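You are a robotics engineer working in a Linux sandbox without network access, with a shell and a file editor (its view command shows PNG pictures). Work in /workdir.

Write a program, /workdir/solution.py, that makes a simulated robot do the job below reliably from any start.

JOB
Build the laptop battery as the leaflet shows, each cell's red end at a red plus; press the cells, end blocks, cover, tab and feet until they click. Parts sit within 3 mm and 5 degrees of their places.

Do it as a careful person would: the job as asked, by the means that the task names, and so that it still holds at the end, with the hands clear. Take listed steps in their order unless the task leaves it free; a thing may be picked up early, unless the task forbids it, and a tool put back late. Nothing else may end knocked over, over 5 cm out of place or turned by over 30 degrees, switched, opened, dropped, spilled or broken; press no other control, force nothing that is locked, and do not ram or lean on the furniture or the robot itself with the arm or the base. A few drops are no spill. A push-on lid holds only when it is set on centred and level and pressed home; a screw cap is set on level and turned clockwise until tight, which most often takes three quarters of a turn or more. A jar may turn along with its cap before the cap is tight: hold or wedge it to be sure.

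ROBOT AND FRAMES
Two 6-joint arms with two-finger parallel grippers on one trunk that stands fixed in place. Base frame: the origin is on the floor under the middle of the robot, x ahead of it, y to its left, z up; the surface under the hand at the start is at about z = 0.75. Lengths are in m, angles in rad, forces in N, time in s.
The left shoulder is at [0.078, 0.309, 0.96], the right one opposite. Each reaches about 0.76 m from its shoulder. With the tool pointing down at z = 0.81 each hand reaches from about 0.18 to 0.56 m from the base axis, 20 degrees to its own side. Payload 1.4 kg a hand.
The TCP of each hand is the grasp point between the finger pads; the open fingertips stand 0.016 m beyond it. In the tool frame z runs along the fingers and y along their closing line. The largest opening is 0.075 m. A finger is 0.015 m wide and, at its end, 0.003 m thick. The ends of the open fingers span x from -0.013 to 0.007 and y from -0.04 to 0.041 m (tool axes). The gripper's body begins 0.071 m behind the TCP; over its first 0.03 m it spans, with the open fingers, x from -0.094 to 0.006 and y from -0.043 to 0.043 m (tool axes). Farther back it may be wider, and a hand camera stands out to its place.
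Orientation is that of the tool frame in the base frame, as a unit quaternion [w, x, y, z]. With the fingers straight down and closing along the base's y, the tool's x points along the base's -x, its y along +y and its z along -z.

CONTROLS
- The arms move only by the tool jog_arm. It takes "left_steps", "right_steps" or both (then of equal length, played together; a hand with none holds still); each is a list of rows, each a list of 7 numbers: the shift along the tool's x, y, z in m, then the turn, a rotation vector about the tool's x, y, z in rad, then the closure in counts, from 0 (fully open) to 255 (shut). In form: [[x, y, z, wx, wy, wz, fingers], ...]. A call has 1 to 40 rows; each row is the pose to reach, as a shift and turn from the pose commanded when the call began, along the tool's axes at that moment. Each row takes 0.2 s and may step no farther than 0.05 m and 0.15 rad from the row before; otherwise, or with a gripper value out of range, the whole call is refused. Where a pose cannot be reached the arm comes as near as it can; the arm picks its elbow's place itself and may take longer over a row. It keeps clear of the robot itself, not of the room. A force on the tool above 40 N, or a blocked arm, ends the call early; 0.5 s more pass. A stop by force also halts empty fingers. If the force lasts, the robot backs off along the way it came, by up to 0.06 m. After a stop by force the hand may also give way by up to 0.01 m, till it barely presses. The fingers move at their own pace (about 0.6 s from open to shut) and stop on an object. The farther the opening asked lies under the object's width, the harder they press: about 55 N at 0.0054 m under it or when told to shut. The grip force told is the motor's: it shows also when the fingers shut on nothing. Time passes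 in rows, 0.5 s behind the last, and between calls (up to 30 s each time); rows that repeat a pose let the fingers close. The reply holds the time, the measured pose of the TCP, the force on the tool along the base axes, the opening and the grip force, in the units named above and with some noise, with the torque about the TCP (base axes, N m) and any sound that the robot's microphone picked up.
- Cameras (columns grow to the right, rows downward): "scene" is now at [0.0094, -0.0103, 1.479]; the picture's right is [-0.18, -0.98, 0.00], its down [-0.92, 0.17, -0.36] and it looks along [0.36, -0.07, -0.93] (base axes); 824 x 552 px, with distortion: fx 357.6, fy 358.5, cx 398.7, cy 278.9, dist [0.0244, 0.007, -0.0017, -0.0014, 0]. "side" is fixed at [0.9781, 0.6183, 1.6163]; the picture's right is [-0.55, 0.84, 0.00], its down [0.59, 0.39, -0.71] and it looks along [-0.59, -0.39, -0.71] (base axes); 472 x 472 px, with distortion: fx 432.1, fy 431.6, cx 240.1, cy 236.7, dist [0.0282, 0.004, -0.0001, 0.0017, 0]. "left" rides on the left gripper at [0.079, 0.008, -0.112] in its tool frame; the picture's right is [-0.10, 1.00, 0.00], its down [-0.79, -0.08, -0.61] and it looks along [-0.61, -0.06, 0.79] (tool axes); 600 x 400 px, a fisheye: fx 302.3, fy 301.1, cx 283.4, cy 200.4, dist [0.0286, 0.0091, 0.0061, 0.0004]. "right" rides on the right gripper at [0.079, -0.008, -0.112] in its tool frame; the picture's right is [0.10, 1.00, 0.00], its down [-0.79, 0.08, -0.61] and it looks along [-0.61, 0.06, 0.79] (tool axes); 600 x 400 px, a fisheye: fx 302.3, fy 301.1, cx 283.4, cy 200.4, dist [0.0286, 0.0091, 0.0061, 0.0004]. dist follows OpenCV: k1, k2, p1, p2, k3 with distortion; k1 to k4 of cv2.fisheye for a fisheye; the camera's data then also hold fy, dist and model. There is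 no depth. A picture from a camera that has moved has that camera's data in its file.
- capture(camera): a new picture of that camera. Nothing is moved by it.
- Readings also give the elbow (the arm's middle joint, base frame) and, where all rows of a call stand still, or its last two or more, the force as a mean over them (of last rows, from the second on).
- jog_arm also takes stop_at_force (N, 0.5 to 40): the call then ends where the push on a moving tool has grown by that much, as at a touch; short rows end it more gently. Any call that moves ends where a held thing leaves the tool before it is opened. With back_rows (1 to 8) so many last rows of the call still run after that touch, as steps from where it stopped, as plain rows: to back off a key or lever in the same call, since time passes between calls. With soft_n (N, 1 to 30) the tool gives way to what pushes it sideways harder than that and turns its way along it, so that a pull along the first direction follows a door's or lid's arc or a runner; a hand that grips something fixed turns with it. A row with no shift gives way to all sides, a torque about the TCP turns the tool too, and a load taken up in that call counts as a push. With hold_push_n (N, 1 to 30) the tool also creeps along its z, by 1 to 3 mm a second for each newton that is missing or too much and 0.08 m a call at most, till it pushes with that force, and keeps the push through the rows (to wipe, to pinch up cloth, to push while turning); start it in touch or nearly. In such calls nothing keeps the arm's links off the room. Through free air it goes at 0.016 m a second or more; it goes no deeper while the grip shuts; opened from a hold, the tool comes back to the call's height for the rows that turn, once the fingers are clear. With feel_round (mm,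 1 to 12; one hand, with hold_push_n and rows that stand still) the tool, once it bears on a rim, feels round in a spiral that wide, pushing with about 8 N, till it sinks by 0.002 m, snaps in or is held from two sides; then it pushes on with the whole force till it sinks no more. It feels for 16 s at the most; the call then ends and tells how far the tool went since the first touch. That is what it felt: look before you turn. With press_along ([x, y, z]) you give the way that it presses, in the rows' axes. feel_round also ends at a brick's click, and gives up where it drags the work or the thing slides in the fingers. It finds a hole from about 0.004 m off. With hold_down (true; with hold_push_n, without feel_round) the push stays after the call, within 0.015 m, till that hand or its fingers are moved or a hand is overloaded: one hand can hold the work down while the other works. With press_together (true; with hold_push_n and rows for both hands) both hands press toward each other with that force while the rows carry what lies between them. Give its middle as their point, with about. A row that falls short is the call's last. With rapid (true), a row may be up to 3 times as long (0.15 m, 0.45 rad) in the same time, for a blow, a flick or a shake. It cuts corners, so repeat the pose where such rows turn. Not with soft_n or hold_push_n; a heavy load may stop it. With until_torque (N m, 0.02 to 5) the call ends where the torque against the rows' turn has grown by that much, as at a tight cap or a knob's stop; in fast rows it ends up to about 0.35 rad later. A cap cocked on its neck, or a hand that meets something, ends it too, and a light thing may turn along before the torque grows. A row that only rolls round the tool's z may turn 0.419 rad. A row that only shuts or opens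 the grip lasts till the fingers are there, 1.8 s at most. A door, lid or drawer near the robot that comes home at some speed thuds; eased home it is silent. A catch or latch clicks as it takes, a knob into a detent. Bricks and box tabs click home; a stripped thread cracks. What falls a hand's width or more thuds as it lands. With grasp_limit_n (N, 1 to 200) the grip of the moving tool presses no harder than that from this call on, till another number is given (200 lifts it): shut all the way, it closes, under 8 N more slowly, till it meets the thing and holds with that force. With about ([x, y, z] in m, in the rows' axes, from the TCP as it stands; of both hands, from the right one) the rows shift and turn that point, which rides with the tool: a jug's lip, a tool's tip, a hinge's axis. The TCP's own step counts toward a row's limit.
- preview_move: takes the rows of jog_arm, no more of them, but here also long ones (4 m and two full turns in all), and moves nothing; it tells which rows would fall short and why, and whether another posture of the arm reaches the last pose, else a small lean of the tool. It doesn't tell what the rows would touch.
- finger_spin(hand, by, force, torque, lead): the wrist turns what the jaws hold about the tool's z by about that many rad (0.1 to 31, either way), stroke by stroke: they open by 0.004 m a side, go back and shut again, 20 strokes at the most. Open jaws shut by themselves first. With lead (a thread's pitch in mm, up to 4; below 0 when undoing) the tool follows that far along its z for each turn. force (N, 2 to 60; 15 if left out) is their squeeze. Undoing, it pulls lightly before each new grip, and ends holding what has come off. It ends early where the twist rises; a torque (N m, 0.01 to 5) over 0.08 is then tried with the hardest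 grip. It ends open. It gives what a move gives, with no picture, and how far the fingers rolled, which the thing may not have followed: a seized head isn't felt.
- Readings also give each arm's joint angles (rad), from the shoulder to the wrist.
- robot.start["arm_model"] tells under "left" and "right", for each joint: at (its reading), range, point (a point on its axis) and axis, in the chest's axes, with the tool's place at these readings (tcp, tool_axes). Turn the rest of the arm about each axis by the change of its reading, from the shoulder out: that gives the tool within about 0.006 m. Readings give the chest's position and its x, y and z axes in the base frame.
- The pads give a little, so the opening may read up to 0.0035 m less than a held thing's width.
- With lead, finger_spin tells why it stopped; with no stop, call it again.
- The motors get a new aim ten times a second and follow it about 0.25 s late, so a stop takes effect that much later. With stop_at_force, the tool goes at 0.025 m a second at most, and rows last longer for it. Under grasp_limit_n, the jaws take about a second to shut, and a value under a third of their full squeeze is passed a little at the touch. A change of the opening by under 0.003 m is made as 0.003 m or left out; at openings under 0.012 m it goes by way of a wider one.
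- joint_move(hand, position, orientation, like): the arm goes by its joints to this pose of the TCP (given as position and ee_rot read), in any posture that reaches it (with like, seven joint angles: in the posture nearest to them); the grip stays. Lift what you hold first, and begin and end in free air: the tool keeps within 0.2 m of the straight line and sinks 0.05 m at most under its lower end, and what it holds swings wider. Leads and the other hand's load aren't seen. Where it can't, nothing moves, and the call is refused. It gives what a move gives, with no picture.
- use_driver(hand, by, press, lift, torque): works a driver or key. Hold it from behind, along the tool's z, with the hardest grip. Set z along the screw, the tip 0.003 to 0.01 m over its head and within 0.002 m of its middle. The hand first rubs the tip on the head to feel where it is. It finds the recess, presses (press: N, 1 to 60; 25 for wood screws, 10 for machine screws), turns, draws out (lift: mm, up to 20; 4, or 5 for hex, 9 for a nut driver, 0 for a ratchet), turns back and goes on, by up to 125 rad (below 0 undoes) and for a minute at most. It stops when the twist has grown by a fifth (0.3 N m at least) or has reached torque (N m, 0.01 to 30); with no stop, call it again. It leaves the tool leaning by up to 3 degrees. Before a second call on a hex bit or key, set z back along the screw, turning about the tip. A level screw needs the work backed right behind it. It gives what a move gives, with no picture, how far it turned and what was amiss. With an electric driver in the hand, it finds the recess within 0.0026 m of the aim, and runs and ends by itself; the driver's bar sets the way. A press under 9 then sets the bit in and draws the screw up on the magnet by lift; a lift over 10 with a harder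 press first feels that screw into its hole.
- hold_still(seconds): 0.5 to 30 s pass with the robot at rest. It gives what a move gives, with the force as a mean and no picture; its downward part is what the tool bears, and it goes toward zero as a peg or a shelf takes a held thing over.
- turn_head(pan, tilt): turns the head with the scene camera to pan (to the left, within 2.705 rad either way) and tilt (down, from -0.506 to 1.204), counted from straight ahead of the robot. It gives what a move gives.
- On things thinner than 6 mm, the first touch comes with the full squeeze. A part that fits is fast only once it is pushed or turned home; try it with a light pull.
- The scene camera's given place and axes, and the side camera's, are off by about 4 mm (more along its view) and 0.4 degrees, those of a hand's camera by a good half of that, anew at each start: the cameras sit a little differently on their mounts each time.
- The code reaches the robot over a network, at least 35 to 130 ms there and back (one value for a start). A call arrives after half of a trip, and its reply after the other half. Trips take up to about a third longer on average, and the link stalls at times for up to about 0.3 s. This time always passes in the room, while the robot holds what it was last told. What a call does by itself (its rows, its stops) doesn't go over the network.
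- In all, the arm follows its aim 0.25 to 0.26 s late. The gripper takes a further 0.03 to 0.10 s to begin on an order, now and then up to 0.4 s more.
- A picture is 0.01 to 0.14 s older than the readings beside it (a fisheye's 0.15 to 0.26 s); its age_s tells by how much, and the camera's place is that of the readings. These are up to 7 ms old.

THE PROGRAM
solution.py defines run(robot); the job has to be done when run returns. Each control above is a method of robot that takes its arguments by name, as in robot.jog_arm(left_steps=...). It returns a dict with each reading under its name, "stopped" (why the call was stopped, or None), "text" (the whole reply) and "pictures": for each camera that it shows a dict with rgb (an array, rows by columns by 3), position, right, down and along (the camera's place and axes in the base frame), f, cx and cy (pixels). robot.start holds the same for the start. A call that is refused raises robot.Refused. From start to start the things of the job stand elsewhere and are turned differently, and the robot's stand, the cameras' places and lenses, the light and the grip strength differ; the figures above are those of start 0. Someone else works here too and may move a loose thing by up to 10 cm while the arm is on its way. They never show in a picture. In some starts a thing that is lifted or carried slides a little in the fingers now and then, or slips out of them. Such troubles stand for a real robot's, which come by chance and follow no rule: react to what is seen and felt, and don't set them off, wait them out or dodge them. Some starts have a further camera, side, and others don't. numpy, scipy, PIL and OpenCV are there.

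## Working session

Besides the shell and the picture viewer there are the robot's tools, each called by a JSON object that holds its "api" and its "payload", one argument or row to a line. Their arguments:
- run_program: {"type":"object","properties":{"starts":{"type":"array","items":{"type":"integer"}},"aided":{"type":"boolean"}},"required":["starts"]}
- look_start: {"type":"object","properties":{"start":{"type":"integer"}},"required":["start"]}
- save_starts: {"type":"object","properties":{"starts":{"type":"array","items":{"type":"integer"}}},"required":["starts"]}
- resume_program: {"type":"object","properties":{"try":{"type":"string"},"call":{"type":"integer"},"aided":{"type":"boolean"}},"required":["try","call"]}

Start 0 reads:
time_s: 0.0
left_position: [0.2808, 0.4426, 0.9712]
left_ee_rot: [-0.004, -0.005, 1.0, 0.003]
left_ft_force: [0.1, 0.1, -0.4]
left_torque: [0.02, -0.02, 0.0]
left_grip_width: 0.0751
left_gripper_force: 0.1
left_joint angles: [-0.49, 0.115, 0.0, 1.74, 1.292, 1.58, -0.48]
left_elbow: [0.1041, 0.3243, 1.222]
right_position: [0.2855, -0.1735, 0.9931]
right_ee_rot: [0.002, -0.006, 1.0, -0.005]
right_ft_force: [-0.6, 0.0, -0.7]
right_torque: [-0.01, 0.0, 0.02]
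right_grip_width: 0.0751
right_gripper_force: 0.1
right_joint angles: [0.445, 0.099, 0.0, 1.669, 1.375, 1.581, 0.435]
right_elbow: [0.1021, -0.2801, 1.2227]
chest position: [0.0, -0.0001, 0.96]
chest axes: [[1.0, 0.0002, 0.0], [-0.0002, 1.0, 0.0], [0.0, 0.0, 1.0]]
head pan, tilt: [-0.185, 1.201]
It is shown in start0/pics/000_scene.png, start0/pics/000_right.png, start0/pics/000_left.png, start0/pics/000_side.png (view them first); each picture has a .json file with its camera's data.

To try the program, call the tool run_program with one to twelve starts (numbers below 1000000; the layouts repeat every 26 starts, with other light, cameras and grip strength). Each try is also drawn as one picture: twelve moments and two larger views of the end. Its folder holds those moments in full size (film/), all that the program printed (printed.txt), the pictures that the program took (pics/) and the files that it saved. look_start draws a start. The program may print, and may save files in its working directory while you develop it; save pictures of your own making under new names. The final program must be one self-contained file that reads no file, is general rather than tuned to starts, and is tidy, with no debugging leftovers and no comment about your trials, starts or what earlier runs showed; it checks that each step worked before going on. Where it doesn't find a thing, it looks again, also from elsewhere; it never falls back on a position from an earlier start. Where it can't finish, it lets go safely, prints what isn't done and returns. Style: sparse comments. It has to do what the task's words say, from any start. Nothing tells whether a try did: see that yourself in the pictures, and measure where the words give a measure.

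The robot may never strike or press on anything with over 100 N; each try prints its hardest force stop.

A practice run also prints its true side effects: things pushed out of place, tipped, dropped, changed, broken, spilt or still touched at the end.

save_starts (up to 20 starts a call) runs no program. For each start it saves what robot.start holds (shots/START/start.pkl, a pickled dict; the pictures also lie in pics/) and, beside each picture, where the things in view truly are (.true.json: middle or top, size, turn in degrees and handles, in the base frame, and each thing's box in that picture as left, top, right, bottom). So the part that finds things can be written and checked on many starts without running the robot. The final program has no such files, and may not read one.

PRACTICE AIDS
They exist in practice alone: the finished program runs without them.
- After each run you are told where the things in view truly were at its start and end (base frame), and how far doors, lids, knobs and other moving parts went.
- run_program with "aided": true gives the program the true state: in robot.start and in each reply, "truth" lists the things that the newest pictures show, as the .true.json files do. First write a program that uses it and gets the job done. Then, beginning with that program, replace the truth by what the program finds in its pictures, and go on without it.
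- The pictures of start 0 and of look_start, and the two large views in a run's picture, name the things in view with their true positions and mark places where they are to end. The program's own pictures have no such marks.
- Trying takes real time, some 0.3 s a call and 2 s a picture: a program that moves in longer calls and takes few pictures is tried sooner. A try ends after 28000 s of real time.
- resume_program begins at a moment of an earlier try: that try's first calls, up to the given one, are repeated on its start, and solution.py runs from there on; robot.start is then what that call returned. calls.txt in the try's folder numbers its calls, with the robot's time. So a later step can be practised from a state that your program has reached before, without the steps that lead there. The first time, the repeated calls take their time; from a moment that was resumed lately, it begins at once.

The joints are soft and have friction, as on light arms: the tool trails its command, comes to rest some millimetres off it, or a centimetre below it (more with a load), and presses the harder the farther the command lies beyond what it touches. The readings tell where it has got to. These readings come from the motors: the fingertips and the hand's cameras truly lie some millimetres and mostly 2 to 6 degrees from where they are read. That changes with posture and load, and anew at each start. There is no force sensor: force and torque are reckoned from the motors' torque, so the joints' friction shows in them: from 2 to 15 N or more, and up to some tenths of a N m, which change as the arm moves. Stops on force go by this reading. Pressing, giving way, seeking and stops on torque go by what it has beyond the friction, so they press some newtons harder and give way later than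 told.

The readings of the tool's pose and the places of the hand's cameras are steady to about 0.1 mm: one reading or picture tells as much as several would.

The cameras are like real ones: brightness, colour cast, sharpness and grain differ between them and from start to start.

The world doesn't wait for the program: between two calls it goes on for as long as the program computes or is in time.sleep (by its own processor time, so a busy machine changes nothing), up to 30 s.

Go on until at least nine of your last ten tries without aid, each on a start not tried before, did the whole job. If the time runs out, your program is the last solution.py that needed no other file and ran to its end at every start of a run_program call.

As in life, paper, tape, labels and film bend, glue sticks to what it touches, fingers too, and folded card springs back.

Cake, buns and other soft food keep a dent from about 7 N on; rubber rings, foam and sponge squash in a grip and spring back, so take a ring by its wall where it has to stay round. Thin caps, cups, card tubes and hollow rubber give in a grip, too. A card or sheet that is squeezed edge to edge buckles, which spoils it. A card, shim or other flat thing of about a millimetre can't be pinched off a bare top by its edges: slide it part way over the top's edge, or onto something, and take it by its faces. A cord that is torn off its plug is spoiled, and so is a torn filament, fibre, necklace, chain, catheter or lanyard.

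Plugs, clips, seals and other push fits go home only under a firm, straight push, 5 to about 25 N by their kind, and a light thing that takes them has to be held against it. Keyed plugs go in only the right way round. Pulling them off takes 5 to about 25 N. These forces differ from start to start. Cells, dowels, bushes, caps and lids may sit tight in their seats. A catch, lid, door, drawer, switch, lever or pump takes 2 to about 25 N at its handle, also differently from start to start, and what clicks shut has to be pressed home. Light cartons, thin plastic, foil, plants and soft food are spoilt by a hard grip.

```bash
cd /workdir; ls -laR . | head -50; cat start0/pics/*.json; nproc; free -g
```

```text
.:
total 16
drwxr-xr-x  4 agent agent 4096 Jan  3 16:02 .
drwxr-xr-x 22 root  root  4096 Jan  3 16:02 ..
drwxr-xr-x  2 agent agent 4096 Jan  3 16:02 pics
drwxr-xr-x  3 agent agent 4096 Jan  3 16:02 start0

./pics:
total 8
drwxr-xr-x 2 agent agent 4096 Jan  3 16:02 .
drwxr-xr-x 4 agent agent 4096 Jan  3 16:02 ..

./start0:
total 12
drwxr-xr-x 3 agent agent 4096 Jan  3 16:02 .
drwxr-xr-x 4 agent agent 4096 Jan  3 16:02 ..
drwxr-xr-x 2 agent agent 4096 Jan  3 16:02 pics

./start0/pics:
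total 1732
drwxr-xr-x 2 agent agent   4096 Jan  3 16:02 .
drwxr-xr-x 3 agent agent   4096 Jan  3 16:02 ..
-rw-r--r-- 1 agent agent    273 Jan  1  1970 000_left.json
-rw-r--r-- 1 agent agent 384824 Jan  1  1970 000_left.png
-rw-r--r-- 1 agent agent    275 Jan  1  1970 000_right.json
-rw-r--r-- 1 agent agent 330087 Jan  1  1970 000_right.png
-rw-r--r-- 1 agent agent    276 Jan  1  1970 000_scene.json
-rw-r--r-- 1 agent agent 676359 Jan  1  1970 000_scene.png
-rw-r--r-- 1 agent agent    275 Jan  1  1970 000_side.json
-rw-r--r-- 1 agent agent 349335 Jan  1  1970 000_side.png
{"position": [0.2023, 0.4482, 1.0848], "right": [0.0876, 0.9961, 0.0042], "down": [0.7917, -0.0722, 0.6066], "along": [0.6046, -0.0498, -0.795], "f": 302.3, "cx": 283.4, "cy": 200.4, "fy": 301.1, "dist": [0.0286, 0.0091, 0.0061, 0.0004], "model": "fisheye", "age_s": 0.203}{"position": [0.2068, -0.1809, 1.1045], "right": [-0.1076, 0.9941, -0.0109], "down": [0.7834, 0.0915, 0.6147], "along": [0.6121, 0.0576, -0.7887], "f": 302.3, "cx": 283.4, "cy": 200.4, "fy": 301.1, "dist": [0.0286, 0.0091, 0.0061, 0.0004], "model": "fisheye", "age_s": 0.162}{"position": [0.0094, -0.0103, 1.479], "right": [-0.1839, -0.9829, 0.0], "down": [-0.9161, 0.1714, -0.3624], "along": [0.3562, -0.0666, -0.932], "f": 357.6, "cx": 398.7, "cy": 278.9, "fy": 358.5, "dist": [0.0244, 0.007, -0.0017, -0.0014, 0], "model": "radial", "age_s": 0.096}{"position": [0.9781, 0.6183, 1.6163], "right": [-0.5465, 0.8375, 0.0], "down": [0.5932, 0.3871, -0.7058], "along": [-0.5911, -0.3857, -0.7084], "f": 432.1, "cx": 240.1, "cy": 236.7, "fy": 431.6, "dist": [0.0282, 0.004, -0.0001, 0.0017, 0], "model": "radial", "age_s": 0.081}2
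               total        used        free      shared  buff/cache   available
Mem:               3           0           3           0           0           3
Swap:              0           0           0
```

View /workdir/start0/pics/000_scene.png

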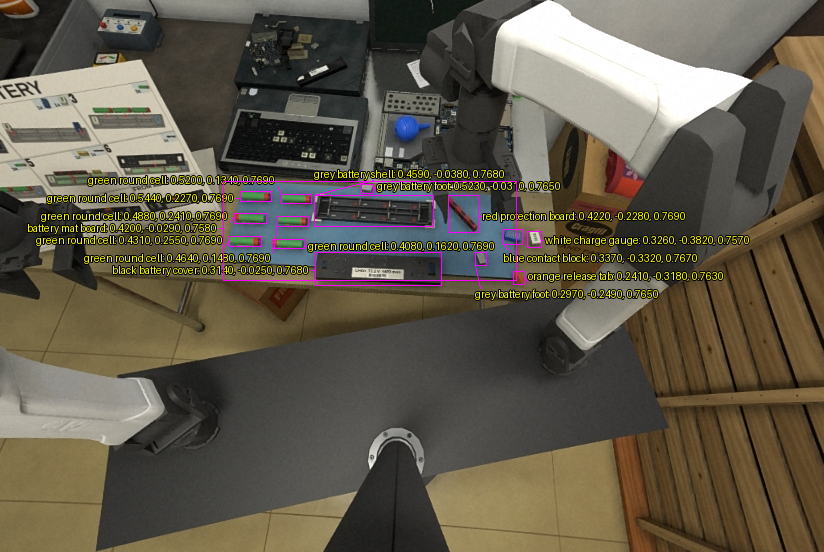

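View /workdir/start0/pics/000_right.png

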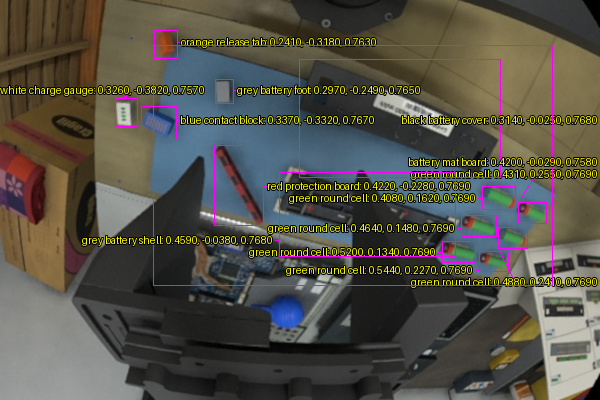

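View /workdir/start0/pics/000_left.png

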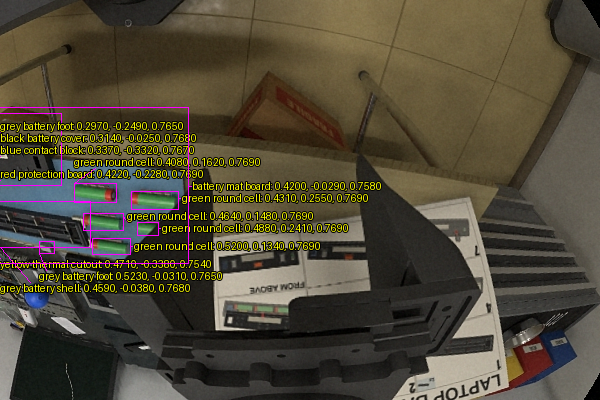

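View /workdir/start0/pics/000_side.png

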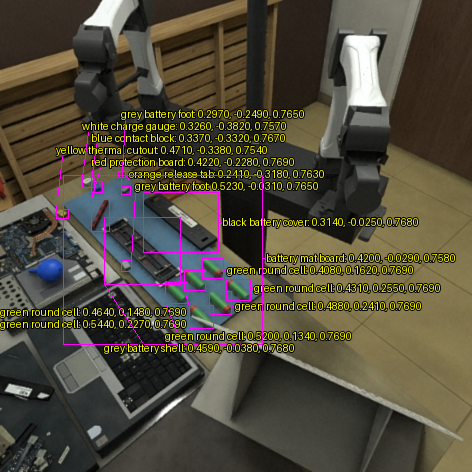

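{"api": "save_starts", "payload": {
  "starts": [0,1,2,3,4,5,6,7,8,9,10,11,12,13,14,15,16,17,18,19]
}}

```text
shots/0: start.pkl, pics/000_scene.true.json, pics/000_right.true.json, pics/000_left.true.json, pics/000_side.true.json
shots/1: start.pkl, pics/000_scene.true.json, pics/000_right.true.json, pics/000_left.true.json, pics/000_side.true.json
shots/2: start.pkl, pics/000_scene.true.json, pics/000_right.true.json, pics/000_left.true.json, pics/000_side.true.json
shots/3: start.pkl, pics/000_scene.true.json, pics/000_right.true.json, pics/000_left.true.json, pics/000_side.true.json
shots/4: start.pkl, pics/000_scene.true.json, pics/000_right.true.json, pics/000_left.true.json, pics/000_side.true.json
shots/5: start.pkl, pics/000_scene.true.json, pics/000_right.true.json, pics/000_left.true.json, pics/000_side.true.json
shots/6: start.pkl, pics/000_scene.true.json, pics/000_right.true.json, pics/000_left.true.json, pics/000_side.true.json
shots/7: start.pkl, pics/000_scene.true.json, pics/000_right.true.json, pics/000_left.true.json, pics/000_side.true.json
shots/8: start.pkl, pics/000_scene.true.json, pics/000_right.true.json, pics/000_left.true.json, pics/000_side.true.json
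shots/9: start.pkl, pics/000_scene.true.json, pics/000_right.true.json, pics/000_left.true.json, pics/000_side.true.json
shots/10: start.pkl, pics/000_scene.true.json, pics/000_right.true.json, pics/000_left.true.json, pics/000_side.true.json
shots/11: start.pkl, pics/000_scene.true.json, pics/000_right.true.json, pics/000_left.true.json, pics/000_side.true.json
shots/12: start.pkl, pics/000_scene.true.json, pics/000_right.true.json, pics/000_left.true.json, pics/000_side.true.json
shots/13: start.pkl, pics/000_scene.true.json, pics/000_right.true.json, pics/000_left.true.json, pics/000_side.true.json
shots/14: start.pkl, pics/000_scene.true.json, pics/000_right.true.json, pics/000_left.true.json, pics/000_side.true.json
shots/15: start.pkl, pics/000_scene.true.json, pics/000_right.true.json, pics/000_left.true.json, pics/000_side.true.json
shots/16: start.pkl, pics/000_scene.true.json, pics/000_right.true.json, pics/000_left.true.json, pics/000_side.true.json
shots/17: start.pkl, pics/000_scene.true.json, pics/000_right.true.json, pics/000_left.true.json, pics/000_side.true.json
shots/18: start.pkl, pics/000_scene.true.json, pics/000_right.true.json, pics/000_left.true.json, pics/000_side.true.json
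shots/19: start.pkl, pics/000_scene.true.json, pics/000_right.true.json, pics/000_left.true.json, pics/000_side.true.json
```

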